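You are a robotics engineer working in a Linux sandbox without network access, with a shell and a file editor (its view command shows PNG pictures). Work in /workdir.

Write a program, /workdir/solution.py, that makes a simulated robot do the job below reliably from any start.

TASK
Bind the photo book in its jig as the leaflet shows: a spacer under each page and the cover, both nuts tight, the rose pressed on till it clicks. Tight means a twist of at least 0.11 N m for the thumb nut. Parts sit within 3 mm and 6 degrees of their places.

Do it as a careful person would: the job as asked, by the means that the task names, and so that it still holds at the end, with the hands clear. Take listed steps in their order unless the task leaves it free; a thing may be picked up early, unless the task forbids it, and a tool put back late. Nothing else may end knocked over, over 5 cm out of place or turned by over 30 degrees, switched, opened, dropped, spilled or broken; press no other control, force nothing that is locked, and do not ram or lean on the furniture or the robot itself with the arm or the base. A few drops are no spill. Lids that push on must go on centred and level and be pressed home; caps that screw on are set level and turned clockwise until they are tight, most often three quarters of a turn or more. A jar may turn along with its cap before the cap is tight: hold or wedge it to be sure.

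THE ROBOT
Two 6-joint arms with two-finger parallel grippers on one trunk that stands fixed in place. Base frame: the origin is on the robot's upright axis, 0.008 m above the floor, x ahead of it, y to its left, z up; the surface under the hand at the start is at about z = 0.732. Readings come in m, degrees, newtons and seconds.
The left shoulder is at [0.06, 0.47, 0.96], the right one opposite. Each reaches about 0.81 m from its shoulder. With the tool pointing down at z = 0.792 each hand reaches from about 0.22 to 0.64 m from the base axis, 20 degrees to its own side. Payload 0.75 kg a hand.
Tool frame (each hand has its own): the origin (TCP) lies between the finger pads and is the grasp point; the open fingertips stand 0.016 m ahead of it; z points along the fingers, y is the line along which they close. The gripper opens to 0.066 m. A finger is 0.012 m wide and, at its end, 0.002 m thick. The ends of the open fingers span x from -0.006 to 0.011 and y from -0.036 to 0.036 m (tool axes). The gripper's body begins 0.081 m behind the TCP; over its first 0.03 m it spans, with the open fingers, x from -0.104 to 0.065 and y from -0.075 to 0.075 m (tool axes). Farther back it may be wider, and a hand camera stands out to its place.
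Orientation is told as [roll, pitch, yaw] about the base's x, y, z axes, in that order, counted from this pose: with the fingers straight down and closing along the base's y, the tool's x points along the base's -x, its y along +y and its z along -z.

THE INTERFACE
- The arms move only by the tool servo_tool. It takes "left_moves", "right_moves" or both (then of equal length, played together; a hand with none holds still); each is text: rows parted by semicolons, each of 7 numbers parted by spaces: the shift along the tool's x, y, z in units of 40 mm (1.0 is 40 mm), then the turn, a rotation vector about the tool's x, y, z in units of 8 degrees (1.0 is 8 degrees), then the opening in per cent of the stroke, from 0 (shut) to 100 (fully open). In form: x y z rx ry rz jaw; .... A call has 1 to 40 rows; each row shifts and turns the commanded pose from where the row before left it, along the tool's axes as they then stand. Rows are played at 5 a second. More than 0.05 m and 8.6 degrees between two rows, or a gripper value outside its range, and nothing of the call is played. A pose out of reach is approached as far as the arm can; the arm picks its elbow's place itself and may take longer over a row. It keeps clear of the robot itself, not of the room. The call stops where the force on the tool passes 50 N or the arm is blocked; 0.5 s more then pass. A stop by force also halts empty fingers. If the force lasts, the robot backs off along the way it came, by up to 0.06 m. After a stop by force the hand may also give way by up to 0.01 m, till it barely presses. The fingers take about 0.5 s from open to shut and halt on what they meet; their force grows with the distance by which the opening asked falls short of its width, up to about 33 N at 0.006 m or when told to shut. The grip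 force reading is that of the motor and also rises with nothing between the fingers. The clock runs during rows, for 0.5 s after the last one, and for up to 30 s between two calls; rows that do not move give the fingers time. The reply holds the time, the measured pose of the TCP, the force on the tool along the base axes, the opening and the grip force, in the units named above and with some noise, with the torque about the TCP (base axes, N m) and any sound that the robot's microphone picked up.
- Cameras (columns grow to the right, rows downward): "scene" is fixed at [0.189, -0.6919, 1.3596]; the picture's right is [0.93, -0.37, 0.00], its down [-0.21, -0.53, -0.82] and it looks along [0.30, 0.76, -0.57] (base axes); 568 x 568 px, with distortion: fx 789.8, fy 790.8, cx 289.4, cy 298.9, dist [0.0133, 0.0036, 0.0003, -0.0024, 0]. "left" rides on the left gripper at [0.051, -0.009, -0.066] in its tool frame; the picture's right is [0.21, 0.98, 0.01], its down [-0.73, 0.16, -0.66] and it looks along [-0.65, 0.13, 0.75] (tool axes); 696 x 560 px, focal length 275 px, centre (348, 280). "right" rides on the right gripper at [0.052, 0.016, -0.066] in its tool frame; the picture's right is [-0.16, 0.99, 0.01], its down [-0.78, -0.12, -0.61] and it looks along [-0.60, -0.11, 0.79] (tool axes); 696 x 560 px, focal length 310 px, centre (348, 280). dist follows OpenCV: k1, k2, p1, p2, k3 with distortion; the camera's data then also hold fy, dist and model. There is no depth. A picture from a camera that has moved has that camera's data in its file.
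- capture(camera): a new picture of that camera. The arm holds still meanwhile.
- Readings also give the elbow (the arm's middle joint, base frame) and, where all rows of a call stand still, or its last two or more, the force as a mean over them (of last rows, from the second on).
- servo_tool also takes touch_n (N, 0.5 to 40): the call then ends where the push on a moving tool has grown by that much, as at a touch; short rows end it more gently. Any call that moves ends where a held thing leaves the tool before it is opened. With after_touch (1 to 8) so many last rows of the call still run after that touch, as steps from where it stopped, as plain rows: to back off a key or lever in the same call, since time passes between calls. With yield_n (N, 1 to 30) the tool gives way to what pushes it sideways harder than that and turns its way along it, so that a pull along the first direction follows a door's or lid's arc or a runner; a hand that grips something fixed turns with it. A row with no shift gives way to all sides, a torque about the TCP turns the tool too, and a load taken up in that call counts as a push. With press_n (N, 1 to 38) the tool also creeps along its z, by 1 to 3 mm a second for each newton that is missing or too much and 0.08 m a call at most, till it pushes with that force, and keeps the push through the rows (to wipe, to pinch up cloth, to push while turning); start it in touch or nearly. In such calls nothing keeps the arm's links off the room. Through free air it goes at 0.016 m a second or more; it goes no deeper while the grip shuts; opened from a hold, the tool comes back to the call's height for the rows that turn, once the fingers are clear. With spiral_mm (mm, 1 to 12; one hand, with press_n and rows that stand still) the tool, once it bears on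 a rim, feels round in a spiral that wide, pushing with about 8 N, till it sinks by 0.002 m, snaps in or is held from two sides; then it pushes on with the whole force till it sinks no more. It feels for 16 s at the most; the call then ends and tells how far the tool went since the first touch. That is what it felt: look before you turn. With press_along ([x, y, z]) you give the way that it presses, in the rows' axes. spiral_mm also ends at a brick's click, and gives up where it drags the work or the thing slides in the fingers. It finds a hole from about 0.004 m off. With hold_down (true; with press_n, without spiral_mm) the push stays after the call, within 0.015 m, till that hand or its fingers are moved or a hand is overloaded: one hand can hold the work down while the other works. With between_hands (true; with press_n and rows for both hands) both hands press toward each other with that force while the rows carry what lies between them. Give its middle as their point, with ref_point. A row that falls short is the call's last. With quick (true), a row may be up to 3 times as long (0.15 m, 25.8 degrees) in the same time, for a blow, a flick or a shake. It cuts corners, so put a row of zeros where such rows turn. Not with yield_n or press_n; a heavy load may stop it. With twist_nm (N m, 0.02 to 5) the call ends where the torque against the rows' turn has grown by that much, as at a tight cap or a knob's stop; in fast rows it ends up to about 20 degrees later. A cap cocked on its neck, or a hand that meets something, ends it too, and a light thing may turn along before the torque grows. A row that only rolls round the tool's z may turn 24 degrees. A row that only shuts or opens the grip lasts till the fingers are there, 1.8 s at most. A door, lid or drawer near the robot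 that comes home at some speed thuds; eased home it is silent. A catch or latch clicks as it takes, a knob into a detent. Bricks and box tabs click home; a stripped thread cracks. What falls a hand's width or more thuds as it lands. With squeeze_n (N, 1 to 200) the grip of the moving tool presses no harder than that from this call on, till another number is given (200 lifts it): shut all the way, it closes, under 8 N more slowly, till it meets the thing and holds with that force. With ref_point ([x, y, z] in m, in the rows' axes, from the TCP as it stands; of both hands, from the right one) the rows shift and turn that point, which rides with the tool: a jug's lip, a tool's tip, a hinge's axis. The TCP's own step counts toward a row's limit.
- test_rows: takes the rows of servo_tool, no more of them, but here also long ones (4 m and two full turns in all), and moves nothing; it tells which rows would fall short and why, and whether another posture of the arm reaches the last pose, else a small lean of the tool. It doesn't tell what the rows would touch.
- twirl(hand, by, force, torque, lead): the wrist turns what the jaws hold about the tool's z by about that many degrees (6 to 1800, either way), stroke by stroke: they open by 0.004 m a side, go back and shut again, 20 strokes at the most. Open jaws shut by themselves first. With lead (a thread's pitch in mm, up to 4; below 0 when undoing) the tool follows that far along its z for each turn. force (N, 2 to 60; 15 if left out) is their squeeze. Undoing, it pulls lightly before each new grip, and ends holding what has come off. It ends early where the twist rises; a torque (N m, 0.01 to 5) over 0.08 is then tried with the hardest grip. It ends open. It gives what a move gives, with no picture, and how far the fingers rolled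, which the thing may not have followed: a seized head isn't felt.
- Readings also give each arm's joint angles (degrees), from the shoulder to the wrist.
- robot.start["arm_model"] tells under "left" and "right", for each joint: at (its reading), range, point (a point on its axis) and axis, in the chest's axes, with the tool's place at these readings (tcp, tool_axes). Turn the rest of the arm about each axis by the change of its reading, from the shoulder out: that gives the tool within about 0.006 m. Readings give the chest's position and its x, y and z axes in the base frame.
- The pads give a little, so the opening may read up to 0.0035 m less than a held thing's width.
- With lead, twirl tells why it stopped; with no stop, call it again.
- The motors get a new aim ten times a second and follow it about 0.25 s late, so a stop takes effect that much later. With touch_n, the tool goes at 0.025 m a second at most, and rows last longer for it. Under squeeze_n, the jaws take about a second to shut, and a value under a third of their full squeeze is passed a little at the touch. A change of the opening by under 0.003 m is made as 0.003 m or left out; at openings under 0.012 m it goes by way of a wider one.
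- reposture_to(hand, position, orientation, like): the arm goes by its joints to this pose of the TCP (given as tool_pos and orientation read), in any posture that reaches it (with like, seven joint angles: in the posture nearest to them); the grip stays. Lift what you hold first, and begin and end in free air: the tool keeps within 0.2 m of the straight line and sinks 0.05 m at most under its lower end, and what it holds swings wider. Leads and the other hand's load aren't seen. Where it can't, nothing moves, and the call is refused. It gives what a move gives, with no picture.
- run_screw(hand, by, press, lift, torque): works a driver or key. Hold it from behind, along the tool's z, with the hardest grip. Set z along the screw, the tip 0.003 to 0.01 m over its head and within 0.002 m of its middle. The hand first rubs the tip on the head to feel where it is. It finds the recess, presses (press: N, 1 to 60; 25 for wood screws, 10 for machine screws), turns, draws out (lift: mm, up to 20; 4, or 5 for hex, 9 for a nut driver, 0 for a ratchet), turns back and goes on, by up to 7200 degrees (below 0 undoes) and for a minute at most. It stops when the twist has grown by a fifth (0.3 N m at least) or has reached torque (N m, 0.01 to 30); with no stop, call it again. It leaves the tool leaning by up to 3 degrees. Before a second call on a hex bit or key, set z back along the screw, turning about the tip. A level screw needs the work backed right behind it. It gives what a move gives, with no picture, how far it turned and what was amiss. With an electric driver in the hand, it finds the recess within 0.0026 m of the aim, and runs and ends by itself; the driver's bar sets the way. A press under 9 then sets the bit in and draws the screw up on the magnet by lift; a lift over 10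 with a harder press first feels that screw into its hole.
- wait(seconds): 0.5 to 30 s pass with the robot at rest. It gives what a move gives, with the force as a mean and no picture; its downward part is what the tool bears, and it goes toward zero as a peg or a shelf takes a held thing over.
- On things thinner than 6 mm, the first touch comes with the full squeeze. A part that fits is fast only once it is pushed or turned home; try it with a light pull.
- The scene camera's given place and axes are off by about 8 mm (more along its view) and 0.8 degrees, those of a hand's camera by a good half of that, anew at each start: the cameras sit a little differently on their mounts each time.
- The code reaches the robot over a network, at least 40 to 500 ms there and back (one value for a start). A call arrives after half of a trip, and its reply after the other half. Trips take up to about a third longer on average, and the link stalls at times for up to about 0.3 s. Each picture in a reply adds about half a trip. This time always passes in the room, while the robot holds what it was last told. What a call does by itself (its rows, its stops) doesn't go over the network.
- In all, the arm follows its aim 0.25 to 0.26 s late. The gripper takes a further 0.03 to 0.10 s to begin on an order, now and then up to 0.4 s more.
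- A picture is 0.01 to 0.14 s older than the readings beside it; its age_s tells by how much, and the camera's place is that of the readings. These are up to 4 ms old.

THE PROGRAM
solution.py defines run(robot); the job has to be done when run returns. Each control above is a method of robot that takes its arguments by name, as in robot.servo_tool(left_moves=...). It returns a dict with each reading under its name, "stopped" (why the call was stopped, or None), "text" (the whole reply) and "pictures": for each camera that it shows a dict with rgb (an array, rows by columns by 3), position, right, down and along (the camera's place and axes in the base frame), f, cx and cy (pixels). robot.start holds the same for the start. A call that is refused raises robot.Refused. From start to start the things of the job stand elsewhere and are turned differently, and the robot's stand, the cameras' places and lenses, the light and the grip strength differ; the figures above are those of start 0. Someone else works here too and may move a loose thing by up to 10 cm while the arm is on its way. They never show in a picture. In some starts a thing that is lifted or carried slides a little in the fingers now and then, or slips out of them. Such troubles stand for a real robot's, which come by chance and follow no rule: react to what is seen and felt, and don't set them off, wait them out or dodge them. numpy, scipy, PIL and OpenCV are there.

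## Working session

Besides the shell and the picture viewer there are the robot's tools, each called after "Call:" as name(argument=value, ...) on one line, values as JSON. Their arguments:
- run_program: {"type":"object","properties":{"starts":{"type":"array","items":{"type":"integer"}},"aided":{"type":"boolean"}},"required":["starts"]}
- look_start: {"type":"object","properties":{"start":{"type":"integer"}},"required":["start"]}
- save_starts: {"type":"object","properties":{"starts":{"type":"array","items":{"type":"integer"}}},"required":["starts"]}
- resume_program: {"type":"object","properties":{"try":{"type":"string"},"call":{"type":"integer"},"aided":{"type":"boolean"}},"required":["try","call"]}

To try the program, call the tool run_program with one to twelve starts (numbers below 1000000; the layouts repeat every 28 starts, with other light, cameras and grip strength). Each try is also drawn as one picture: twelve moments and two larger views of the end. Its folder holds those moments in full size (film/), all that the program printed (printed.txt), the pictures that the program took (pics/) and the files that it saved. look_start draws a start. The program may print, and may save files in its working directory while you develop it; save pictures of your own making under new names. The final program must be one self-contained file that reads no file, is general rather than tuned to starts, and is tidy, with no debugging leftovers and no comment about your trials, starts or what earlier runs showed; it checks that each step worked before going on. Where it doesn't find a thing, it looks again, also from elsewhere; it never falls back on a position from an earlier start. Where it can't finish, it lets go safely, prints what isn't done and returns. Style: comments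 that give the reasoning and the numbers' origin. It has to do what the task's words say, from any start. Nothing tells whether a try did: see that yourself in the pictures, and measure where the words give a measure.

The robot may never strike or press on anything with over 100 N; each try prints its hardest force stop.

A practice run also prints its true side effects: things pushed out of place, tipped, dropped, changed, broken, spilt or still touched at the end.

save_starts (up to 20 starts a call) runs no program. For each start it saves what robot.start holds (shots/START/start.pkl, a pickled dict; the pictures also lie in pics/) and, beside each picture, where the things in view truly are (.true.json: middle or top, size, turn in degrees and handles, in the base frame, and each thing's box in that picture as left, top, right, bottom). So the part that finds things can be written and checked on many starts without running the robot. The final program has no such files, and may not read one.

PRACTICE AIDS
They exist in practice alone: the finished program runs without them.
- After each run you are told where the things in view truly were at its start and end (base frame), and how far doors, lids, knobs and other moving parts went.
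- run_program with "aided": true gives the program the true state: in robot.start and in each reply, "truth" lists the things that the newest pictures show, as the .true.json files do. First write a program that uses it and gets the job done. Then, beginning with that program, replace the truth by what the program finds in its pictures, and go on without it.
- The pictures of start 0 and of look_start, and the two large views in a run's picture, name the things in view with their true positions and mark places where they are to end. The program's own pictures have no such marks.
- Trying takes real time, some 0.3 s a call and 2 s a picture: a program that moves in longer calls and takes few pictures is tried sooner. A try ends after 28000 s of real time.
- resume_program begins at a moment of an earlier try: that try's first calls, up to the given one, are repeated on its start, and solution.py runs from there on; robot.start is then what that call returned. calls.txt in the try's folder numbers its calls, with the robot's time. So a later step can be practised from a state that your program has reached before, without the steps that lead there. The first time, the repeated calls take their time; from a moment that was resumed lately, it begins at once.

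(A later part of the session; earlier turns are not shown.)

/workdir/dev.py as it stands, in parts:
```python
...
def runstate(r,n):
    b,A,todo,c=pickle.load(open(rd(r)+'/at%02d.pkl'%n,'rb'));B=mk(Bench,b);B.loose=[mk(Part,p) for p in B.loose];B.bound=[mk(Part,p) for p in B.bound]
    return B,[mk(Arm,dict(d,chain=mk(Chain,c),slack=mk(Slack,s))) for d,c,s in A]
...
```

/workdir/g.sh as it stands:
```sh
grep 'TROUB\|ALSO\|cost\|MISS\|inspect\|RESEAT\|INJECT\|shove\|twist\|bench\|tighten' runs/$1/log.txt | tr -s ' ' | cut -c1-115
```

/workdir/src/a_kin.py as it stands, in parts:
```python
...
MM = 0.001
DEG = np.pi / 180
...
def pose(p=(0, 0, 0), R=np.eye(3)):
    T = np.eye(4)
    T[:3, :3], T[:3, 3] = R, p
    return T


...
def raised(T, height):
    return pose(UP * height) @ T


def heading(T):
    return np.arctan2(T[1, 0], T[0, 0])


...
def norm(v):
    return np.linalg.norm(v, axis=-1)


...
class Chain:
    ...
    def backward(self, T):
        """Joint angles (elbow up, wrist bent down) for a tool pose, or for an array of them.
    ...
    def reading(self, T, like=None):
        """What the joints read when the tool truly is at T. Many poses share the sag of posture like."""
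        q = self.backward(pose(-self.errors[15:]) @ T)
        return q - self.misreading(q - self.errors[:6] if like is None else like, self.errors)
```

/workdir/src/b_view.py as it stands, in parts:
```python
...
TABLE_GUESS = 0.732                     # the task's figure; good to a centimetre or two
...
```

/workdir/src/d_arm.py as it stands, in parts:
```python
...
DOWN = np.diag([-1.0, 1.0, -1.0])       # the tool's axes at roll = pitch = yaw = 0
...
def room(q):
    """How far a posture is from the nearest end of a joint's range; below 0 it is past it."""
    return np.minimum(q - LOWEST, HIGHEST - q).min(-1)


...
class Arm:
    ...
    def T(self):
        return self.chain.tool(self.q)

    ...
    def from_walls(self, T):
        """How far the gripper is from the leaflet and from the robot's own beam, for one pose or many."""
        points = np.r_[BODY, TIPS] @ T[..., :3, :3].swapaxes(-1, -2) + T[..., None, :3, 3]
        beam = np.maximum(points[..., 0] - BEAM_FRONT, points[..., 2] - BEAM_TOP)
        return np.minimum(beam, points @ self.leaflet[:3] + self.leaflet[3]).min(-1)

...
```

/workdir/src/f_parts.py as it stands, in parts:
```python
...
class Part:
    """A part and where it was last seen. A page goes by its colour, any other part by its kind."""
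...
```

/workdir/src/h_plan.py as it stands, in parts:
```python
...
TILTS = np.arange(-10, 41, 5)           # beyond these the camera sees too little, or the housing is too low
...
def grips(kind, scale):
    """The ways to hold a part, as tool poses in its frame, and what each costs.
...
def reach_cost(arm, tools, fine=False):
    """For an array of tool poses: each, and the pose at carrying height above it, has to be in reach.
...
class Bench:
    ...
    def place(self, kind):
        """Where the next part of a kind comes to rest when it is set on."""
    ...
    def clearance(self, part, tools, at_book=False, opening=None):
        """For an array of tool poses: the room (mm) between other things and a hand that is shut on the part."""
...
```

```bash
cd /workdir && cat > t.py <<'E'
from t3 import *
for r in ('034_start25','034_start26'):
    B,A=runstate(r,0)
    print(r,B.book[:3,3]/MM,heading(B.book)/DEG,[a.leaflet for a in A])
    for k in ('spacer','page','cover'):
        G,own=grips(k,B.scale);T=B.place(k)
        for a in A:
            t=T@G
            rc=reach_cost(a,t,True)
            like = a.chain.backward(pose([0.45, 0.1 * a.sign, TABLE_GUESS], DOWN))
            q=a.chain.reading(t,like);q2=a.chain.reading(raised(t,.06),like)
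            sp=np.minimum(room(q),room(q2))/DEG
            i=np.unravel_index(sp.argmax(),sp.shape)
            print(k,a.side,'min reach %.0f'%rc.min(),'best spare %.1f'%sp.max(),q[i]/DEG,'walls',a.from_walls(t)[i]/MM,'dist',norm(T[:3,3]-a.chain.shoulder)/MM, 'clear',B.clearance(Part(k if k!='page' else 'pink',T),t[i],True))
E
python t.py; ./g.sh 034_start25 | head -20;  ./g.sh 034_start26 | head
```

```text
034_start25 [558.66 -26.09 748.7 ] -89.51787197859987 [array([-0.9 , -0.01,  0.44,  0.34]), array([-0.9 , -0.01,  0.44,  0.34])]
spacer right min reach 3 best spare 2.0 [26.79 67.   43.4  41.31 58.54 92.33] walls 107.20835589670536 dist 713.3935281484439 clear -11.34105222059839
spacer left min reach 1000 best spare -9.3 [ -30.98   78.33   20.19  -37.85   63.24 -107.19] walls 107.20835589670536 dist 746.5580434459528 clear -11.341052220598383
page right min reach 0 best spare 13.2 [32.53 55.79 66.17 39.03 34.45 98.2 ] walls 151.38944223464372 dist 699.3843812434545 clear -9.048556223148886
page left min reach 0 best spare 7.3 [ -36.88   61.73   53.74  -32.28   35.82 -113.28] walls 151.38944223464372 dist 733.4031182140744 clear -9.048556223148893
cover right min reach 0 best spare 13.2 [32.53 55.79 66.17 39.03 34.45 98.2 ] walls 151.38944223464372 dist 699.3843812434545 clear -9.048556223148886
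cover left min reach 0 best spare 7.3 [ -36.88   61.73   53.74  -32.28   35.82 -113.28] walls 151.38944223464372 dist 733.4031182140744 clear -9.048556223148893
034_start26 [579.21  34.16 736.14] -84.22416239559516 [array([-0.89, -0.09,  0.44,  0.37]), array([-0.89, -0.09,  0.44,  0.37])]
spacer right min reach 1000 best spare -12.8 [ 48.46  79.19  11.16  -8.27  96.05 129.94] walls 124.64425505585835 dist 771.062505495128 clear -12.294877149786686
spacer left min reach 3 best spare 1.8 [-25.47  67.2   45.45 -42.92  53.51 -94.3 ] walls 107.42081579424284 dist 725.9777416471866 clear -11.223181898736023
page right min reach 1000 best spare -6.0 [ 35.48  75.05  28.6   29.21  50.   112.9 ] walls 151.39749084811604 dist 756.6464414976979 clear -8.982687156738766
page left min reach 0 best spare 11.5 [ -31.62   57.5    65.25  -37.88   30.78 -103.86] walls 151.39749084811615 dist 713.227675807128 clear -8.98268715673876
cover right min reach 1000 best spare -6.0 [ 35.48  75.05  28.6   29.21  50.   112.9 ] walls 151.39749084811604 dist 756.6464414976979 clear -8.982687156738766
cover left min reach 0 best spare 11.5 [ -31.62   57.5    65.25  -37.88   30.78 -103.86] walls 151.39749084811615 dist 713.227675807128 clear -8.98268715673876
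 0 bench [558.66 -26.09 748.7 ] -89.5 scale 0.986 13
 4 shove spacer left cost 24.0 True [395.03 52.16 749.81] [ 3.09 -13.65 -0. ]
 16 shove spacer right cost 24.0 False [ 433.41 -118.89 754.75] [-30.74 -8.9 -0. ]
 28 shove spacer right cost 24.0 False [425.02 -78.23 756.6 ] [30.49 9.72 0. ]
 36 shove spacer right cost 24.0 False [411.75 -7.61 759.95] [31.86 2.96 0. ]
 44 shove spacer right cost 35.2 False [408.8 -26.85 759.71] [-31.72 -4.25 -0. ]
 56 shove spacer left cost 48.0 False [396.9 38.88 750.15] [-31.2 -7.11 -0. ]
 56 TROUBLE mount the spacer part does not sit in its place
 64 shove spacer right cost 48.0 False [ 420.83 -127.48 755.69] [-30.27 -10.38 -0. ]
 76 shove spacer right cost 49.0 False [383.08 -26.42 759.25] [31.88 2.8 0. ]
 84 shove spacer right cost 50.7 False [452.08 -80.78 754.88] [31.43 6. 0. ]
100 shove spacer right cost 49.6 False [454.32 0.68 758.99] [31.9 2.52 0. ]
116 shove spacer right cost 72.0 False [425.7 -22.68 759.57] [32. 0.04 0. ]
132 shove spacer right cost 72.0 False [ 416.72 -130.62 757.62] [-29.51 -12.38 -0. ]
132 TROUBLE mount the spacer part does not sit in its place
152 shove spacer right cost 72.0 False [465.03 -77.81 755.49] [31.68 4.5 0. ]
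172 shove spacer right cost 24.0 False [ 396.13 -132.15 759.38] [-28.28 -14.98 -0. ]
184 shove spacer left cost 28.9 False [464.65 11.34 758.21] [31.98 -1.13 -0. ]
200 shove spacer right cost 48.0 False [ 369.11 -145.95 756.88] [-28.87 -13.8 -0. ]
208 shove spacer left cost 72.0 True [378.5 42.21 749.81] [ 5.5 -12.87 -0. ]
 0 TROUBLE get_bearings a pose is out of the right arm's reach
 0 bench [579.21 34.16 736.14] -84.2 scale 0.973 13
 8 shove spacer left cost 24.0 False [407.42 95.03 746.84] [32. 0.03 0. ]
 20 shove spacer right cost 24.0 False [419.35 -86.03 746.34] [-32. -0.08 -0. ]
 36 shove spacer right cost 24.0 False [409.66 -42.24 745.88] [-30.58 9.43 0. ]
 48 shove spacer left cost 41.6 False [404.84 26.53 747.28] [-31.98 1.02 0. ]
 56 shove spacer left cost 26.2 False [432.63 42.32 746.11] [-32. 0.55 -0. ]
 68 shove spacer left cost 48.0 False [430.14 95.05 747.04] [-32. 0.47 -0. ]
 68 TROUBLE mount the spacer part does not sit in its place
 80 shove spacer right cost 50.7 False [391.66 -86.4 747.19] [-32. -0.34 -0. ]
```

```bash
cd /workdir && cat src/d_arm.py
```

```text
# ------------------------------------------------------------------------------ motion

DOWN = np.diag([-1.0, 1.0, -1.0])       # the tool's axes at roll = pitch = yaw = 0
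STROKE = 66 * MM
ROUNDING = np.array([0.03 * MM] * 3 + [0.03 * DEG] * 3)     # readings come in 0.1 mm and 0.1 degrees
# Joint ranges, a little inside arm_model's, and clear of the stretched elbow and wrist.
LOWEST = np.array([-150, -40, 24, -150, 12, -172]) * DEG
HIGHEST = np.array([150, 69, 150, 150, 122, 172]) * DEG
STEADY_ELBOW = 45 * DEG                 # any straighter, and the rows' scatter makes the hand bob by millimetres
ROLL_FRICTION = 0.035                   # N m that the wrist reads when it rolls freely

# The gripper's outermost points in the tool's frame: motor housing, rail and camera.
BODY = np.array([[x, y * s, z] for s in (1, -1) for x, y, z in (
    (-98, 21, -95), (-108, 21, -120), (-65, 21, -90), (-35, 75, -75), (20, 75, -75), (70, 28, -66))]) * MM
TIPS = np.array([[-1.7, 0, 16.2], [8.1, 0, 16.2]]) * MM     # the corners of a fingertip
BEAM_FRONT, BEAM_TOP = 0.18, 0.89       # the beam under the shoulders, as test_rows shows it


def tool_axes(yaw, tilt):
    """Fingers down, then leant about the line they close along; tilt > 0 raises the camera."""
    return rz(yaw) @ DOWN @ ry(tilt)


def room(q):
    """How far a posture is from the nearest end of a joint's range; below 0 it is past it."""
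    return np.minimum(q - LOWEST, HIGHEST - q).min(-1)


class Slack:
    """Kalman filter for the play between each joint's aim and its reading.

    Friction holds a soft joint still until its aim is some way off: (aim - reading) lies in
    a band, and at the band's edge while the joint turns. At the shoulder that band is worth
    2 cm of height. A motor's torque tells where in the band its joint stands. The state is
    the bands' middles, their half widths, the chance error of the pose last commanded, and
    the places in the bands where the torques read zero, six numbers each.
    """

    # Figures of this type of arm, from sweeping each joint to and fro.
    SCATTER = np.array([0.44 * MM] * 3 + [0.18 * DEG] * 3)          # its repeatability
    HALF = np.array([0.16, 0.88, 0.38, 0.14, 0.2, 0.14]) * DEG
    SOFT = np.array([0, 0.27, 0.35, 1.2, 0.64, 0]) * DEG            # per N m
    TORQUE_DOUBT = np.array([9, 0.1, 0.06, 0.02, 0.045, 9]) * DEG   # waist and roll drown in noise

    def __init__(self):
        self.x = np.r_[np.zeros(6), self.HALF, np.zeros(12)]
        self.P = np.diag(np.r_[1.5 * self.HALF, 0.2 * self.HALF, self.SCATTER, 0.3 * self.HALF] ** 2)

    def age(self, travel, kept):
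        """The bands drift as the posture changes (rad); a move keeps a share of the chance error."""
        keep = np.r_[np.ones(12), kept, np.ones(6)]
        drift = np.r_[self.HALF * [0.1, 0.3, 0.3, 0.3, 0.5, 0.3], self.HALF * 0.05, np.zeros(6), self.HALF * 0.05]
        fresh = travel * drift ** 2 + (1 - keep ** 2) * np.tile(self.SCATTER, 4) ** 2
        self.x *= keep
        self.P = self.P * np.outer(keep, keep) + np.diag(fresh)

    def learn(self, lag, ways, torques, to_joints):
        """ways is 1 or -1 for each joint that was last dragged forward or back, else 0."""
        one, none = np.eye(6), np.zeros((6, 6))
        rounding = (to_joints * ROUNDING) @ (to_joints * ROUNDING).T
        self.weigh(np.c_[one, none, to_joints, one], lag - self.SOFT * torques, rounding + np.diag(self.TORQUE_DOUBT ** 2))
        place = (lag - self.x[:6] - to_joints @ self.x[12:18]) / self.x[6:12]
        ways = np.where(abs(place) > 1, np.sign(place), ways)
        used = (ways * place > 0.6) | ((ways != 0) & (self.SOFT == 0))
        doubt = rounding + np.diag((0.3 * np.minimum(self.HALF, 0.3 * DEG)) ** 2)
        self.weigh(np.c_[one, np.diag(ways), to_joints, none][used], lag[used], doubt[used][:, used])
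        self.x[6:12] = np.maximum(self.x[6:12], 0.4 * self.HALF)

    def weigh(self, H, measured, doubt):
        S = H @ self.P @ H.T + doubt
        gain = np.linalg.solve(S, H @ self.P).T
        self.x += gain @ (measured - H @ self.x)
        self.P -= gain @ S @ gain.T


class Arm:
    """Moves one arm so that its readings, not its commands, arrive where they should."""

    def __init__(self, robot, side):
        self.robot, self.side = robot, side
        self.sign = 1 if side == "left" else -1
        self.chain = Chain(robot.start, side)
        self.slack, self.dice, self.heard = Slack(), np.random.default_rng(0), ""
        self.read(robot.start)
        self.command, self.jaw = self.chain.forward(self.q), self.opening
        self.leaflet = np.array([-1, 0, 0, 1.0])        # its plane, once that has been seen

    def read(self, reply):
        axes = Rotation.from_euler("xyz", reply[self.side + "_orientation"], degrees=True).as_matrix()
        self.q = self.chain.backward(pose(reply[self.side + "_tool_pos"], axes @ DOWN))
        self.opening = reply[self.side + "_opening"]
        self.heard += str(reply.get("heard", ""))
        self.reply = reply
        if "heard" in reply: log('  HEARD',reply['heard'],reply['t']) #DBG

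    @property
    def T(self):
        return self.chain.tool(self.q)

    @property
    def aim(self):
        return self.chain.backward(self.command)

    def torques(self):
        """The motors' torques. The torque reading sums up the wrist's; the force then gives the rest."""
        J = self.chain.jacobian(self.q)
        force = -np.array(self.reply[self.side + "_contact_force"])
        wrist = -np.linalg.solve(J[3:, 3:], self.reply[self.side + "_torque"])
        return J.T @ np.r_[force, np.linalg.solve(J[3:, 3:].T, wrist - J[:3, 3:].T @ force)]

    def twist(self):
        """The torque against a clockwise turn about the vertical, from the roll joint, whose friction is least."""
        return (self.torques()[5] - ROLL_FRICTION) / np.linalg.solve(self.chain.jacobian(self.q)[3:, 3:], -UP)[2]

    def play(self, poses):
        """Sends commanded poses as rows, which the robot takes to 0.1 mm and 0.01 degrees."""
        rows, before = [], []
        for T in poses:
            step = gap(self.command, T)
            for left in range(1 + int(max(norm(step[:3]) / (44 * MM), norm(step[3:]) / (8 * DEG))), 0, -1):
                before.append(self.command)
                move = inv(self.command) @ T
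                shift = np.round(move[:3, 3] / left / MM, 1)
                turn = np.round(turn_of(move[:3, :3]) / left / DEG, 2)
                self.command = self.command @ pose(shift * MM, rot(turn * DEG))
                numbers = [*shift / 40, *turn / 8, np.clip(100 * self.jaw / STROKE, 0, 100)]
                rows.append(" ".join(f"{n:.5f}" for n in numbers))
        for first in range(0, len(rows), 40):
            moves = {self.side + "_moves": ";".join(rows[first:first + 40])}
            try:
                self.read(self.robot.servo_tool(**moves))
            except self.robot.Refused as refusal:
                self.command = before[first]
                raise Trouble(f"a move was refused: {refusal}") from refusal
            CALLS[0]+=1 #DBG
            if self.reply["stopped"] or "out of reach" in self.reply["text"]:
                self.command = self.chain.forward(self.q)       # the robot starts anew from here
                raise Trouble(f"the {self.side} arm stopped short: {self.reply['stopped'] or 'out of reach'}")

    def follow(self, path, learn=True, force=0):
        """Leads the readings along a path of postures, each aim ahead by its joint's play.

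        With a force it bears down meanwhile. Each joint gets just its share of that, or the
        hand would slide outward.
        """
        # Every row scatters anew, which shakes a slow joint ahead by about that scatter.
        to_joints = np.linalg.inv(self.chain.jacobian(path[-1]))
        shaken = np.minimum(norm(to_joints * Slack.SCATTER), 0.6 * self.slack.x[6:12])
        middle, half = self.slack.x[:6], self.slack.x[6:12] - shaken
        first, last, lag, ways, poses = self.q, self.q, middle, np.zeros(6), []
        for q in path:
            turning = abs(q - last) > 0.05 * DEG
            ways = np.where(turning, np.sign(q - last), ways)
            lag = np.where(turning, middle + ways * half, lag)
            last = np.where(turning, q, last)
            poses.append(self.chain.forward(q + lag - force * Slack.SOFT * self.chain.jacobian(q)[2]))
        self.slack.age(norm((last - first)[:3]) + norm((last - first)[3:]) / 4, np.zeros(6))
        self.play(poses + poses[-1:])
        if learn:
            self.slack.learn(self.aim - self.q, ways * (Slack.SOFT > 0), self.torques(), to_joints)

    def posture(self, T):
        q = self.chain.reading(T)
        if room(q) < min(room(self.q), 0) - 3 * DEG:
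            raise Trouble(f"a pose is out of the {self.side} arm's reach")
        return q

    def travel(self, T):
        """Goes a long way to a true pose, turning about the vertical so that a held part stays level."""
        here, q = self.T, self.posture(T)
        R = T[:3, :3] @ here[:3, :3].T
        unwound = (q - self.q) @ [1, 0, 0, -0.5, 0, -1]     # the way round that the wrist's range allows
        yaw = unwound + wrap(np.arctan2(R[1, 0] - R[0, 1], R[0, 0] + R[1, 1]) - unwound)
        step = np.r_[T[:3, 3] - here[:3, 3], turn_of(rz(-yaw) @ R)]

        def ways(bows, shares):
            poses = np.array([[nudged(nudged(here, s * step), np.r_[0, 0, 0, UP * s * yaw]) for s in shares]] * len(bows))
            poses[..., :3, 3] += bows[:, None] * np.sin(np.pi * shares)[:, None]
            return poses

        # The way bows aside, no farther than it takes to stay in reach and clear of the walls.
        bows = np.array([far * rz(k * 30 * DEG)[0] for far in np.arange(0, 0.27, 0.02) for k in range(12)])
        poses = ways(bows, np.linspace(0, 1, 30))
        margins = [(room(self.chain.reading(poses, q)) / DEG, 2), (self.from_walls(poses) / (4 * MM), 6)]
        short = sum(np.maximum(min(m[0, 0], m[0, -1], enough) - m.min(1), 0) for m, enough in margins)
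        bow = bows[np.argmin(short + 5 * norm(bows))]
        rows = max((norm(step[:3]) + 2 * norm(bow)) / (25 * MM), np.max(abs(q - self.q)) / (5 * DEG))
        if norm(bow): log('      bow',bow/MM,'%.1f'%short.min()) #DBG
        self.follow([self.chain.reading(P) for P in ways(bow[None], eased(rows))[0]])

    def from_walls(self, T):
        """How far the gripper is from the leaflet and from the robot's own beam, for one pose or many."""
        points = np.r_[BODY, TIPS] @ T[..., :3, :3].swapaxes(-1, -2) + T[..., None, :3, 3]
        beam = np.maximum(points[..., 0] - BEAM_FRONT, points[..., 2] - BEAM_TOP)
        return np.minimum(beam, points @ self.leaflet[:3] + self.leaflet[3]).min(-1)

    def glide(self, T, learn=True):
        """Goes straight to a true pose, to a millimetre or two."""
        here, step = self.T, gap(self.T, T)
        shares = eased(max(norm(step[:3]) / (8 * MM), norm(step[3:]) / (4 * DEG)))
        self.follow([self.posture(nudged(here, s * step)) for s in shares], learn)

    def nudge(self, T, learn=True):
        """One small correction toward a true pose.

        It only shifts the command, since a turn would add its own scatter. Shifts are tried
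        on many likely versions of the joints' play, and the one that does best is sent.
        """
        J = self.chain.jacobian(self.q)
        to_joints, wanted = np.linalg.inv(J), gap(self.T, T)
        self.slack.age(0.01, np.repeat([0.45, 0.995], 3))
        x = self.dice.multivariate_normal(np.zeros(24), self.slack.P, 40, check_valid="ignore")
        x = self.slack.x + np.r_[x, -x]
        pull = self.aim - self.q - x[:, :6] - x[:, 12:18] @ to_joints.T
        weights = np.array([1, 1, 0.4, 15 * MM, 15 * MM, 35 * MM])     # a turn counts by its lever
        best = self.dice.normal(size=(20, 3)) * [4 * MM, 4 * MM, 10 * MM] + wanted[:3]
        for _ in range(6):
            shifts = self.dice.multivariate_normal(best.mean(0), 2 * np.cov(best.T), 250, check_valid="ignore")
            drive = pull + (shifts @ to_joints[:, :3].T)[:, None]
            moved = drive - np.clip(drive, -x[:, 6:12], x[:, 6:12])
            best = shifts[np.argsort(np.sum(((moved @ J.T - wanted) * weights) ** 2, (1, 2)))[:20]]
        before = self.q
        self.play([nudged(self.command, np.r_[best[0], 0, 0, 0])] * 2)
        if learn:
            dragged = abs(self.q - before) > 0.02 * DEG + 4.5 * norm(to_joints * ROUNDING)
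            self.slack.learn(self.aim - self.q, np.sign(self.q - before) * dragged, self.torques(), to_joints)

    def home_in(self, T, within, points=((0, 0, 0),), tries=12, height=1.5 * MM):
        """Nudges until these points of the tool's frame are that near their places, seen from above."""
        for count in range(tries + 1):
            miss = put(self.T, points) - put(T, points)
            if norm(miss[:, :2]).max() < within and abs(miss[:, 2].mean()) < height:
                log('      home',count,gap(T,self.T)/U) #DBG
                return True
            if count % 4 == 1 and norm(gap(self.T, T)[3:]) > 0.9 * DEG:
                self.glide(T)
            elif count < tries:
                self.nudge(T)
        log('      nohome',gap(T,self.T)/U) #DBG
        return False

    def bear_down(self, q, force):
        """Pushes straight down at posture q, with at least that force."""
        torques = -force * self.chain.jacobian(q)[2]
        lag = self.slack.x[:6] + np.clip(torques / 0.2, -1, 1) * self.slack.x[6:12] + Slack.SOFT * torques
        self.play([self.chain.forward(q + lag)] * 2)

    def set_jaw(self, width):
        self.jaw = min(width, STROKE)
        self.play([self.command])

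    def look(self):
        reply = self.robot.capture(camera=self.side)
        self.heard += str(reply.get("heard", ""))
        CALLS[0]+=1 #DBG
        return View(self.chain, reply["pictures"][self.side], self.opening)


def eased(rows):
    """Shares of a move, from above 0 to 1, that begin and end slowly so that nothing swings over."""
    return (1 - np.cos(np.linspace(0, np.pi, 6 + int(rows))[1:])) / 2
```

```bash
cd /workdir && cat src/i_hand.py; cat src/f_parts.py
```

```text
# ---------------------------------------------------------------------------- handling

CARRY = 13                              # mm above the posts, or above what has been set on them
TIGHT = 0.11                            # N m, as the task asks
TWIST_DOUBT = 0.02                      # N m: the scatter of a mean of three twist readings


class Hand:
    """What one arm does with the parts: each step is watched by its own camera."""

    def __init__(self, arm, bench):
        self.arm, self.bench = arm, bench
        self.part = self.hold = None    # what it holds, and that part's pose in the tool's frame

    def size(self, table, part=None):
        return table[(part or self.part).kind] * self.bench.mm

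    def aloft(self, T):
        """T at the height where the fingertips and what they hold clear everything."""
        low = put(T, TIPS)
        if self.part:
            low = np.r_[low, put(T @ self.hold, SHAPES[self.part.kind].rows[:, :3] * self.bench.mm)]
        top = max([self.bench.at(0, 0, POST_TOP)[2, 3]] + [p.T[2, 3] for p in self.bench.bound])
        if self.part in self.bench.bound:       # the whole book only has to clear its jig
            top = self.bench.table
        return raised(T, top + CARRY * MM - low[:, 2].min())

    def rise(self):
        here = self.arm.T
        if self.aloft(here)[2, 3] > here[2, 3] + 4 * MM:
            self.arm.glide(self.aloft(here))

    def holes(self):
        """The mouths of the held part's holes, in its own frame."""
        kind = self.part.kind
        holes = [(0, 0)] if kind in ROUND else [(HOLE_X * s, HOLE_Y * (kind != "spacer")) for s in SIDES]
        return np.array([(*hole, -THICKNESS[kind]) for hole in holes]) * self.bench.mm

    def holding(self):
        """The opening reads up to 3.5 mm less than a held part's width; a skewed grip is wider."""
        return self.part is not None and self.arm.jaw == 0 and abs(self.arm.opening - self.size(WIDTH)) < 6 * MM

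    def see_hold(self):
        """Measures how the part sits in the fingers, since it may slide at any time."""
        view = self.arm.look()
        if not self.holding():
            raise Trouble("the part is not in the fingers")
        kind = self.part.kind
        fit = refit([view], kind, view.tool @ self.hold, self.bench.scale, [2, 1.5, 1.5, 1.5, 3, 1.5])
        log('    hold',gap(view.tool@self.hold,fit.T)/U,'q%.2f'%fit.quality,'op%.1f'%(self.arm.opening/MM));snap(view,'hold',[(SHAPES[kind],fit.T)],self.bench.scale) #DBG
        if fit.quality < LEAST_QUALITY[kind] - 0.12:
            raise Trouble("the part cannot be made out in the fingers")
        self.hold, self.part.T = inv(view.tool) @ fit.T, fit.T
        view.hide(self.bench.outline(self.part))
        return view

    def see_part(self, part):
        """Measures a part from close by, and its loose neighbours as well."""
        view, bench = self.arm.look(), self.bench
        if part in bench.bound:
            bench.hide_all_above(part, view)
        for other in [part] + [p for p in bench.loose if p is not part and norm(p.T[:3, 3] - part.T[:3, 3]) < 0.05]:
            fit = refit([view], other.kind, other.T, bench.scale, [2, 2, 1, 1, 1, 1.5])
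            if other is part: log('    see',other.name,gap(other.T,fit.T)/U,'z%.2f'%((fit.T[2,3]-bench.book[2,3])/bench.mm),'q%.2f'%fit.quality);snap(view,'see',[(SHAPES[part.kind],fit.T)],bench.scale) #DBG
            if fit.quality > LEAST_QUALITY[other.kind] + (-0.08 if other is part else 0.08):
                other.T, other.lost = bench.stood(other.kind, fit.T), False
            elif other is part:
                part.lost = True
                raise Trouble("the part is no longer where it was")
        view.hide(bench.outline(part))
        return view

    def reach_down(self, T, height, within):
        """Lowers the fingers to T from exactly above it. Returns how far they stay short."""
        self.arm.home_in(raised(T, height), within, TIPS)
        self.arm.home_in(T, 2.5 * MM, TIPS, 6, 0.7 * MM)
        return self.arm.T[2, 3] - T[2, 3]

    def shove(self, plan):
        arm, part = self.arm, plan.part

        def along(share, height=0):
            return pose(share * plan.shift + height * UP) @ plan.tool

        arm.jaw, part.lost = plan.opening, True
        arm.travel(self.aloft(plan.tool))
        arm.glide(along(0, 20 * MM))
        if self.reach_down(plan.tool, 17 * MM, MM) > 5 * MM:
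            part.snags.append(put(arm.T, TIPS.mean(0)))
            raise Trouble("the fingers did not get down to the spacer")
        if part.leans:
            arm.set_jaw(0)
            arm.glide(along(1), learn=False)
            # If it was pinched by its faces it now stands on its edge, and a finger brushes it over.
            arm.set_jaw(plan.opening)
            arm.glide(along(1, 8 * MM))
            arm.glide(along(2.2, 8 * MM))
        else:
            arm.glide(along(1), learn=False)
            arm.glide(along(0.8, 2 * MM))
        part.T = pose(plan.shift * 0.75) @ part.T
        self.rise()

    def drag(self, plan):
        """The pads hold better on the card than the card does on what it lies on."""
        arm, part = self.arm, plan.part
        arm.jaw, part.lost = 0, True
        arm.travel(self.aloft(plan.tool))
        arm.glide(raised(plan.tool, 6 * MM))
        self.reach_down(plan.tool, 3 * MM, 2 * MM)
        # A hand that bears down trails its aim by a centimetre, so each stretch is made up for once.
        aim = -UP * MM
        for goal in np.repeat([plan.shift * (1 + plan.TOO_FAR / norm(plan.shift)), plan.shift], [2, 3], 0):
            left = (goal - gap(plan.tool, arm.T)[:3]) * [1, 1, 0]
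            arm.follow([arm.posture(pose(aim + s * left) @ plan.tool) for s in eased(6)], False, force=4)
            aim = aim + left
            log('    drag',gap(plan.tool,arm.T)/U,goal/MM,state(arm)) #DBG
        part.T = pose(plan.shift) @ part.T
        self.rise()

    def pick(self, part, grip):
        arm, bench = self.arm, self.bench
        width = self.size(WIDTH, part)
        arm.jaw = min(width + 30 * MM, STROKE)
        arm.travel(self.aloft(part.T @ grip))
        self.see_part(part)
        spare = bench.clearance(part, part.T @ grip, part in bench.bound) * MM
        if spare < 1.5 * MM:
            raise Trouble("there is no room for the fingers")
        play = np.clip(spare / 2, 1.6 * MM, 4 * MM)      # between each pad and the part
        arm.jaw = width + 2 * play
        depth = -put(grip, TIPS)[:, 2].min()
        arm.glide(raised(part.T @ grip, depth + 13 * MM))
        self.see_part(part)
        # The heights are good to about a millimetre, so what holds the fingers up may also be the mat.
        leeway = (3 if part.kind in ROUND else 1.5) * MM + len(part.snags) * 0.6 * MM
        if self.reach_down(part.T @ grip, depth + 3 * MM, play / 3) > leeway:
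            part.snags += list(put(arm.T, [TIPS.mean(0) + [0, side * arm.opening / 2, 0] for side in SIDES]))
            raise Trouble("the fingers did not get down beside the part")
        self.part, self.hold = part, inv(arm.T) @ part.T
        self.hold[1, 3] = inv(grip)[1, 3]               # the fingers centre it
        self.taken = part.T, self.hold
        arm.set_jaw(0)
        log('    shut',state(arm)) #DBG
        if not self.holding():
            raise Trouble("the fingers did not close on the part")
        self.rise()
        if part in bench.loose:
            self.see_hold()

    def lower(self, T):
        """Lowers the held part to T in short steps, and gives up where something holds it up.

        Before that it is eased to and fro: the first spacer's end can catch on the jig's corner,
        and so can any side of the whole book.
        """
        arm, tool, stride = self.arm, T @ inv(self.hold), 8 * MM
        easing = [T[:3, 0] * x * MM for x in (0, 0, 1.5, -1.5, 0)]
        if self.part in self.bench.bound:
            stride, easing = 3 * MM, easing + [round_about(k) * (3 + k / 3) for k in range(1, 13)]
        while easing and (left := arm.T[2, 3] - tool[2, 3]) > 0.9 * MM:
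            arm.nudge(pose(easing[0] + UP * max(left - stride, 0)) @ tool, learn=False)
            if left<9*MM or len(easing)<5: log('      lower',gap(tool,arm.T)/U) #DBG
            if arm.T[2, 3] - tool[2, 3] > left - 1.5 * MM:
                easing.pop(0)

    def let_go(self):
        """Opens only a little at first: a page's frame is 7 mm from the spacer."""
        arm = self.arm
        arm.set_jaw(arm.opening + 5.5 * MM)
        self.part.T, self.part = arm.T @ self.hold, None
        self.rise()
        arm.set_jaw(STROKE)

    def put_down(self, T, measure=True):
        arm, part = self.arm, self.part
        arm.travel(self.aloft(T @ inv(self.hold)))
        if measure:
            self.see_hold()
        above = raised(T @ inv(self.hold), 10 * MM)
        arm.glide(above)
        arm.home_in(above, (0.7 if part in self.bench.bound else 3) * MM, put(self.hold, self.holes()))
        self.lower(T)
        self.let_go()
        self.see_part(part)

    def release(self):
        """Opens fingers that carry nothing. A part that has left them has to be sought anew."""
        if self.part and not self.holding():
            self.part.T, self.part.lost, self.part = self.arm.T @ self.hold, True, None
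        if self.part is None and self.arm.jaw == 0:
            self.arm.set_jaw(self.arm.opening + 6 * MM)

    def put_back(self):
        """Lets go just where the part was taken, which is in reach however it has slid."""
        if self.part:
            place, self.hold = self.taken
            self.put_down(place, measure=False)

    def see_book(self, view):
        """The book lies loose in its jig, so it is measured anew before each part goes on."""
        bench, board, free = self.bench, self.bench.board, view.free.copy()
        bench.hide_all_above(board, view)
        level = [0.4 * MM, 0.1 * DEG, 0.1 * DEG]

        def board_near(T):
            return Fit([view], SHAPES[board.kind], T, bench.scale, [2 * MM, 2 * MM, *level, DEG, 1e-4], (2.5, 1.5, 1, 0.7))

        rough = board_near(board.T)
        if 0.12 < rough.quality < 0.75:
            # It is in view, but not just there: a stretched arm may be off by a centimetre.
            best = max((board_near(board.T @ pose(np.array([x, y, 0]) * MM)) for x in range(-10, 11, 5) for y in (-4, 0, 4)),
                       key=lambda fit: fit.quality)
            rough = best if best.matched > 0.72 and best.quality > rough.quality + 0.08 else rough
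        log('    book',gap(board.T,rough.T)/U,'q%.2f'%rough.quality) #DBG
        if rough.quality < 0.6:
            snap(view,'book',[(SHAPES[board.kind],rough.T)],bench.scale) #DBG
            return False
        bench.shift_book(levelled(rough.T @ inv(board.T) @ bench.book))
        if bench.bare_posts:
            # A board has 0.4 mm of play on the posts, so they are fitted by themselves as well.
            view.free = free
            bare = Shape([], [(x, y, r, max(low, bench.height), top, 0) for x, y, r, low, top, _ in POSTS if np.sign(x) in bench.bare_posts])
            starts = [bench.book] + [pose([*rough.T[:2, 3], bench.book[2, 3]] + 0.4 * MM * rz(k * 90 * DEG)[0], rz(heading(rough.T)))
                                     for k in range(4)]
            spread = [0.4 * MM, 0.4 * MM, 0.1 * MM, *level[1:], 0.4 * DEG, 1e-4]
            fine = max((Fit([view], bare, T, bench.scale, spread, (1, 0.7)) for T in starts), key=lambda fit: fit.quality)
            log('    posts',(gap(bench.book,fine.T)/U)[[0,1,5]],'q%.2f'%fine.quality,'%.2f'%fine.seen);self.part or snap(view,'book',[(SHAPES[board.kind],rough.T),(bare,fine.T)],bench.scale) #DBG
            if fine.quality > 0.6:
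                bench.shift_book(levelled(fine.T))
                board.T = levelled(rough.T)
        return True

    def thread(self):
        """Sets the held part's holes over the posts, or the rose over its peg, and slides it down."""
        arm, bench, part, kind = self.arm, self.bench, self.part, self.part.kind
        holes = self.holes()
        way = ((PEG_HEIGHT if kind == "rose" else POST_TOP - bench.height) - ROUND.get(kind, 0)) * bench.mm
        # A board has to be past the tapered tips. A round part slides on by itself, and a nut must
        # not be drawn back: once it has caught the thread, the whole book comes with it.
        enough = (1.4 if kind in ROUND else 3.8) * MM

        def tool(height):
            return raised(bench.place(kind), way + height) @ inv(self.hold)

        def hover():
            arm.glide(tool(7 * MM))
            return self.see_book(self.see_hold())

        arm.travel(self.aloft(tool(0)))
        book_seen = hover()
        for attempt in range(9):
            if attempt % 2:
                # The miss may have shifted the book. From in front, the part does not hide it.
                grip = inv(self.hold)
                aside = [-np.sign(grip[0, 0]) * 30 * MM - grip[0, 3], -WIDTH[kind] * MM - 12 * MM, 0]
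                self.rise()
                arm.travel(self.toward(self.aloft(tool(0)), bench.book[:3, :3] @ aside))
                self.see_book(self.see_hold())
                arm.travel(self.aloft(tool(0)))
                book_seen = hover()
            arm.home_in(pose(round_about(attempt // 2)) @ tool(2 * MM), 0.5 * MM, put(self.hold, holes), height=1.2 * MM)
            # Short steps keep the push light, or it would tip the book. They slant inward,
            # since a hand that is held up gives way outward by a third of the step.
            inward, stalls = -rz(arm.q[0])[:, 0], 0
            while (height := arm.T[2, 3] - tool(0)[2, 3]) > -enough - 0.8 * MM and stalls < (4 if height > -0.6 * MM else 8):
                step = min(2.5 * MM, max(1.2 * MM, 2 * MM - height))
                aim = inward * step / 3 + round_about(attempt // 2 + max(stalls - 1, 0) * (height < -0.6 * MM))
                arm.nudge(pose(aim) @ tool(min(height, 0) - step), learn=height > 1.5 * MM and not stalls)
                log('      in',gap(tool(0),arm.T)/U) #DBG
                stalls += arm.T[2, 3] - tool(0)[2, 3] > height - 0.6 * MM
            self.see_book(self.see_hold())
            depths = (put(tool(0) @ self.hold, holes) - put(arm.T @ self.hold, holes))[:, 2]
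            if depths.min() > enough:
                if kind not in ROUND:
                    self.lower(bench.place(kind))
                self.let_go()
                self.see_book(self.see_part(part))
                part.lost = not bench.in_place(part)
                return
            log('    MISSED',depths/MM) #DBG
            lowest = arm.T
            if not hover() and book_seen and depths.max() > enough:
                arm.glide(lowest, learn=False)
                self.let_go()
                part.lost = True
                raise Trouble("the part has jammed on one post, and the book came up with it")
        raise Trouble("the part did not go on")

    def turn_nut(self, nut, stroke):
        """Screws a nut down, stroke by stroke, and returns the twist (N m) that it took at the end."""
        arm, bench = self.arm, self.bench
        width, middle = self.size(WIDTH, nut), [inv(stroke.grip)[:3, 3]]

        def tool(turn):
            return pose(nut.T[:3, 3], rz(turn)) @ stroke.grip

        def tight():
            return np.mean(twists[-3:]) > TIGHT + 3 * TWIST_DOUBT or twists[-1] > 3 * TIGHT

        arm.jaw, twists, book_seen = width + 12 * MM, [0, 0, 0], False
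        arm.travel(self.aloft(tool(stroke.first)))
        self.see_part(nut)
        arm.glide(raised(tool(stroke.first), 2 * MM))
        # The thread takes five turns; beyond eight something is amiss.
        for _ in range(int(8 * 360 * DEG / (stroke.first - stroke.last)) + 4):
            turn, seen_before = stroke.first, book_seen
            book_seen = self.see_book(self.see_part(nut))
            if seen_before and not book_seen:
                raise Trouble("the book does not lie as it did")
            arm.home_in(tool(turn), 0.8 * MM, middle, 7)
            level = arm.T[2, 3] - tool(turn)[2, 3]
            if not -2.3 * MM < level < 4 * MM:          # the tips would scrape the cover, or barely hold
                arm.glide(raised(tool(turn), 2 * MM))
                continue
            arm.set_jaw(0)
            if abs(arm.opening - width) > 4 * MM:
                raise Trouble("the fingers did not close on the nut")
            L=[];n0=len(twists) #DBG
            while turn > stroke.last + 3 * DEG and not tight():
                off, snug = gap(raised(tool(turn), level), arm.T), max(twists[-3:]) > 0.07
                if snug and norm(off[:2]) > 2 * MM and turn < stroke.first:
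                    break               # the pads are rolling off the nut
                if off[2] > 2.5 * MM:
                    break               # lifted by 6 mm, the book would leave its jig
                # So the hand aims a little low and bears down. Small errors are left alone, so that
                # joints which need not turn stay still.
                force = 2.5 + np.clip(off[2] / MM, -1, 2)
                kept = np.r_[off[:2] * (1 if norm(off[:2]) < MM else 0.3), level - MM, np.clip(off[3:5], -0.7 * DEG, 0.7 * DEG), 0]
                left = turn - stroke.last
                step = left / np.ceil(left / ((9 if snug else 25) * DEG))
                arm.follow([arm.posture(nudged(tool(turn - s * step), kept)) for s in (0.2, 0.5, 0.8, 1)], False, force)
                turn -= step
                twists.append(arm.twist())
                L.append(gap(raised(tool(turn),level),arm.T)[:5]/U[:5]) #DBG
            L and log('    stroke',np.round(np.array(twists[n0:])*100).astype(int),'lv%.1f'%(level/MM),'lo',np.min(L,0).round(1),'hi',np.max(L,0).round(1),'op%.1f'%(arm.opening/MM),'proud %.1f'%(bench.proud(nut)/MM)) #DBG
            arm.set_jaw(width + 12 * MM)
            if tight():
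                break
            back = stroke.first - turn
            arm.follow([arm.posture(raised(tool(turn + s * back), MM)) for s in eased(back / (9 * DEG))])
        self.rise()
        self.see_book(self.see_part(nut))
        return TIGHT + 3 * TWIST_DOUBT if tight() else ndimage.uniform_filter1d(twists, 6).max()

    def press_rose(self, rose):
        """Presses on the rose with the shut fingertips, harder and harder until it snaps home."""
        arm = self.arm
        tilt = np.arcsin(arm.T[2, 0])
        touch = grip_pose(0, heading(arm.T @ pose(R=ry(-tilt) @ DOWN)), tilt, 0)
        arm.travel(self.aloft(rose.T @ touch))
        self.see_part(rose)
        arm.set_jaw(0)
        arm.glide(raised(rose.T @ touch, 5 * MM))
        arm.home_in(raised(rose.T @ touch, 1.5 * MM), 0.8 * MM, TIPS)
        q = arm.posture(raised(rose.T @ touch, -MM))
        for force in range(1, 26, 3):           # with the joints' friction, that is short of the 50 N stop
            if "snap" not in arm.heard:
                arm.bear_down(q, force)
                log('      press',force,gap(rose.T@touch,arm.T)/U,state(arm)) #DBG
        self.rise()
        arm.set_jaw(STROKE)
        self.see_part(rose)

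    def toward(self, T, shift):
        """T shifted that far, or as far that way as the arm reaches."""
        poses = [pose(share * shift) @ T for share in (1, 0.75, 0.5, 0.25, 0)]
        return max(poses, key=lambda P: min(room(self.arm.chain.reading(P)), DEG))

    def look_over_posts(self, tool):
        """A picture from straight above the posts, with the hand turned as it is to work there."""
        across = self.bench.book[:3, 1]
        self.arm.jaw = STROKE
        self.arm.travel(self.toward(raised(self.aloft(tool), 15 * MM), across * (across @ (self.bench.at(0, HOLE_Y, 0) - tool)[:3, 3])))
        return self.arm.look()


def round_about(count):
    """No shift at first, then shifts of 0.7 mm, the tips' taper being 1 mm, in ever new directions."""
    return rz(count * 137 * DEG)[0] * 0.7 * MM * (count > 0)


# ------------------------------------------------------------------------------- parts

# The kit's nominal sizes in mm, measured from close pictures; its true scale is fitted.
# A flat part's frame lies in its top face, x along its length, y toward its holes.
HOLE_X, HOLE_Y, POST_TOP = 36, 20, 44.2
PEG_Y, PEG_HEIGHT = -8.05, 5
PETALS, PETALS_Z = 11.4, -4.5           # from any side the blossom looks as large as a disc of this radius
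SIDES = (1, -1)
BOARD = (0, 0, 55, 29, -3, 0, 0)
PHOTO_FRAME = [(0, -10, 45, 15, 0, 4, 0)] + [(21.7 * s, -10, 19.05, 10.9, 4.05, 4.05, 1) for s in SIDES]
HOLES = [(HOLE_X * s, HOLE_Y, 2.9, 0, 0, 0) for s in SIDES]
POSTS = [(HOLE_X * s, HOLE_Y, r, low, top, 0) for s in SIDES for r, low, top in ((2.5, 0, 41), (1.5, POST_TOP, POST_TOP))]
SHAPES = {
    "page": Shape([BOARD] + PHOTO_FRAME, HOLES),
    "back": Shape([BOARD] + PHOTO_FRAME, POSTS),
    "cover": Shape([BOARD] + [(33.1 * s, -9.35, 15.4, 13.8, 0, 0, -1) for s in SIDES]
                   + [(x * s, -9.4, 6.35, 11.8, 0, 0, 1) for s in SIDES for x in (25.95, 40.2)], HOLES),
    "spacer": Shape([(0, 0, 55, 8, -4, 0, -1)], [(HOLE_X * s, 0, 3, 0, 0, 0) for s in SIDES]),
    "nut": Shape([], [(0, 0, 9.35, -12, 0, 0), (0, 0, 2.55, 0, 0, 0)]),
    "rose": Shape([], [(0, 0, PETALS, PETALS_Z, PETALS_Z, -1)]),
}
JIG = Shape([(55 * s, 28 * t, 14, 14, -3, 2.8, 0) for s in SIDES for t in SIDES])
RAIL_TOP = 9.5                          # of the wooden rests that the flat parts lie on
LENGTH = {"back": 110, "page": 110, "cover": 110, "spacer": 110, "nut": 18.7, "rose": 20.6}
WIDTH = {"back": 58, "page": 58, "cover": 58, "spacer": 16, "nut": 18.7, "rose": 20.6}
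THICKNESS = {"back": 3, "page": 3, "cover": 3, "spacer": 4, "nut": 12, "rose": 16}
BOARDS = ("back", "page", "cover")
ROUND = {"nut": 3.9, "rose": 1.7}       # how far short of their seats these stay when merely set on
HUES = {"pink": 342, "blue": 211, "yellow": 41, "green": 133}       # of the pages' frames, in degrees


class Part:
    """A part and where it was last seen. A page goes by its colour, any other part by its kind."""

    def __init__(self, name, T):
        self.name, self.kind, self.T = name, kind_of(name), T
        self.lost, self.mishaps, self.shoves = False, 0, 0
        self.snags = []                 # where something held the fingers up beside it

    @property
    def leans(self):
        """On a long edge, so steeply that a finger would meet the mat before the part."""
        return self.kind == "spacer" and abs(self.T[2, 1]) > np.sin(17 * DEG)


def kind_of(name):
    return "page" if name in HUES else name


def overlap(kind, A, B):
    """Whether two poses are too near each other to be two parts of a kind. In the book, these are 7 mm apart."""
    return np.all(abs((inv(A) @ B)[:3, 3]) < np.array([LENGTH[kind] / 2, WIDTH[kind] * 0.7, THICKNESS[kind] + 1]) * MM)
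```

```bash
cd /workdir && cat > t.py <<'E'
from t3 import *
for r,ai in (('034_start25',0),('034_start26',1)):
    B,A=runstate(r,0);a=A[ai]
    k='spacer'
    G,own=grips(k,B.scale);T=B.place(k)
    t=T@G
    like = a.chain.backward(pose([0.45, 0.1 * a.sign, TABLE_GUESS], DOWN))
    q=a.chain.reading(t,like);q2=a.chain.reading(raised(t,.06),like)
    sp=np.minimum(room(q),room(q2))/DEG
    cl=B.clearance(Part(k,T),t,True)
    for tw in (0,1):
        print(r,'twin',tw,'tilts',TILTS)
        for b,s,c in zip(range(-50,51,10),sp[tw].reshape(11,-1),cl[tw].reshape(11,-1)):
            if s.max()>-6: print(b,' '.join('%3.0f/%-3.0f'%x for x in zip(s,c)))
E
python t.py
```

```text
034_start25 twin 0 tilts [-10  -5   0   5  10  15  20  25  30  35  40]
20 -13/14  -13/14  -13/14  -13/14  -13/14  -13/14  -13/14  -13/13  -13/11   -6/10   -3/8  
30 -13/4   -13/4   -13/5   -13/5   -13/6   -13/6   -13/6   -13/6    -8/5    -3/5    -1/4  
40 -13/-6  -13/-5  -13/-5  -13/-4  -13/-3  -13/-2  -13/-1  -13/-1   -4/-1   -1/-1    0/-1 
50 -13/-13 -13/-13 -13/-14 -13/-14 -13/-13 -13/-12 -13/-11  -5/-11  -1/-11   1/-11   2/-11
034_start25 twin 1 tilts [-10  -5   0   5  10  15  20  25  30  35  40]
034_start26 twin 0 tilts [-10  -5   0   5  10  15  20  25  30  35  40]
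034_start26 twin 1 tilts [-10  -5   0   5  10  15  20  25  30  35  40]
20 -12/13  -12/14  -12/14  -12/14  -12/14  -12/14  -12/14  -12/12  -13/11   -8/9    -4/8  
30 -12/4   -12/4   -12/5   -12/5   -12/6   -12/6   -12/6   -12/6   -11/5    -4/4    -2/4  
40 -12/-6  -12/-5  -12/-5  -12/-4  -12/-3  -12/-2  -12/-1  -12/-1   -5/-1   -2/-1    0/-1 
50 -12/-12 -12/-13 -12/-14 -12/-14 -12/-13 -12/-12 -12/-11  -7/-11  -2/-11   1/-11   2/-11
```

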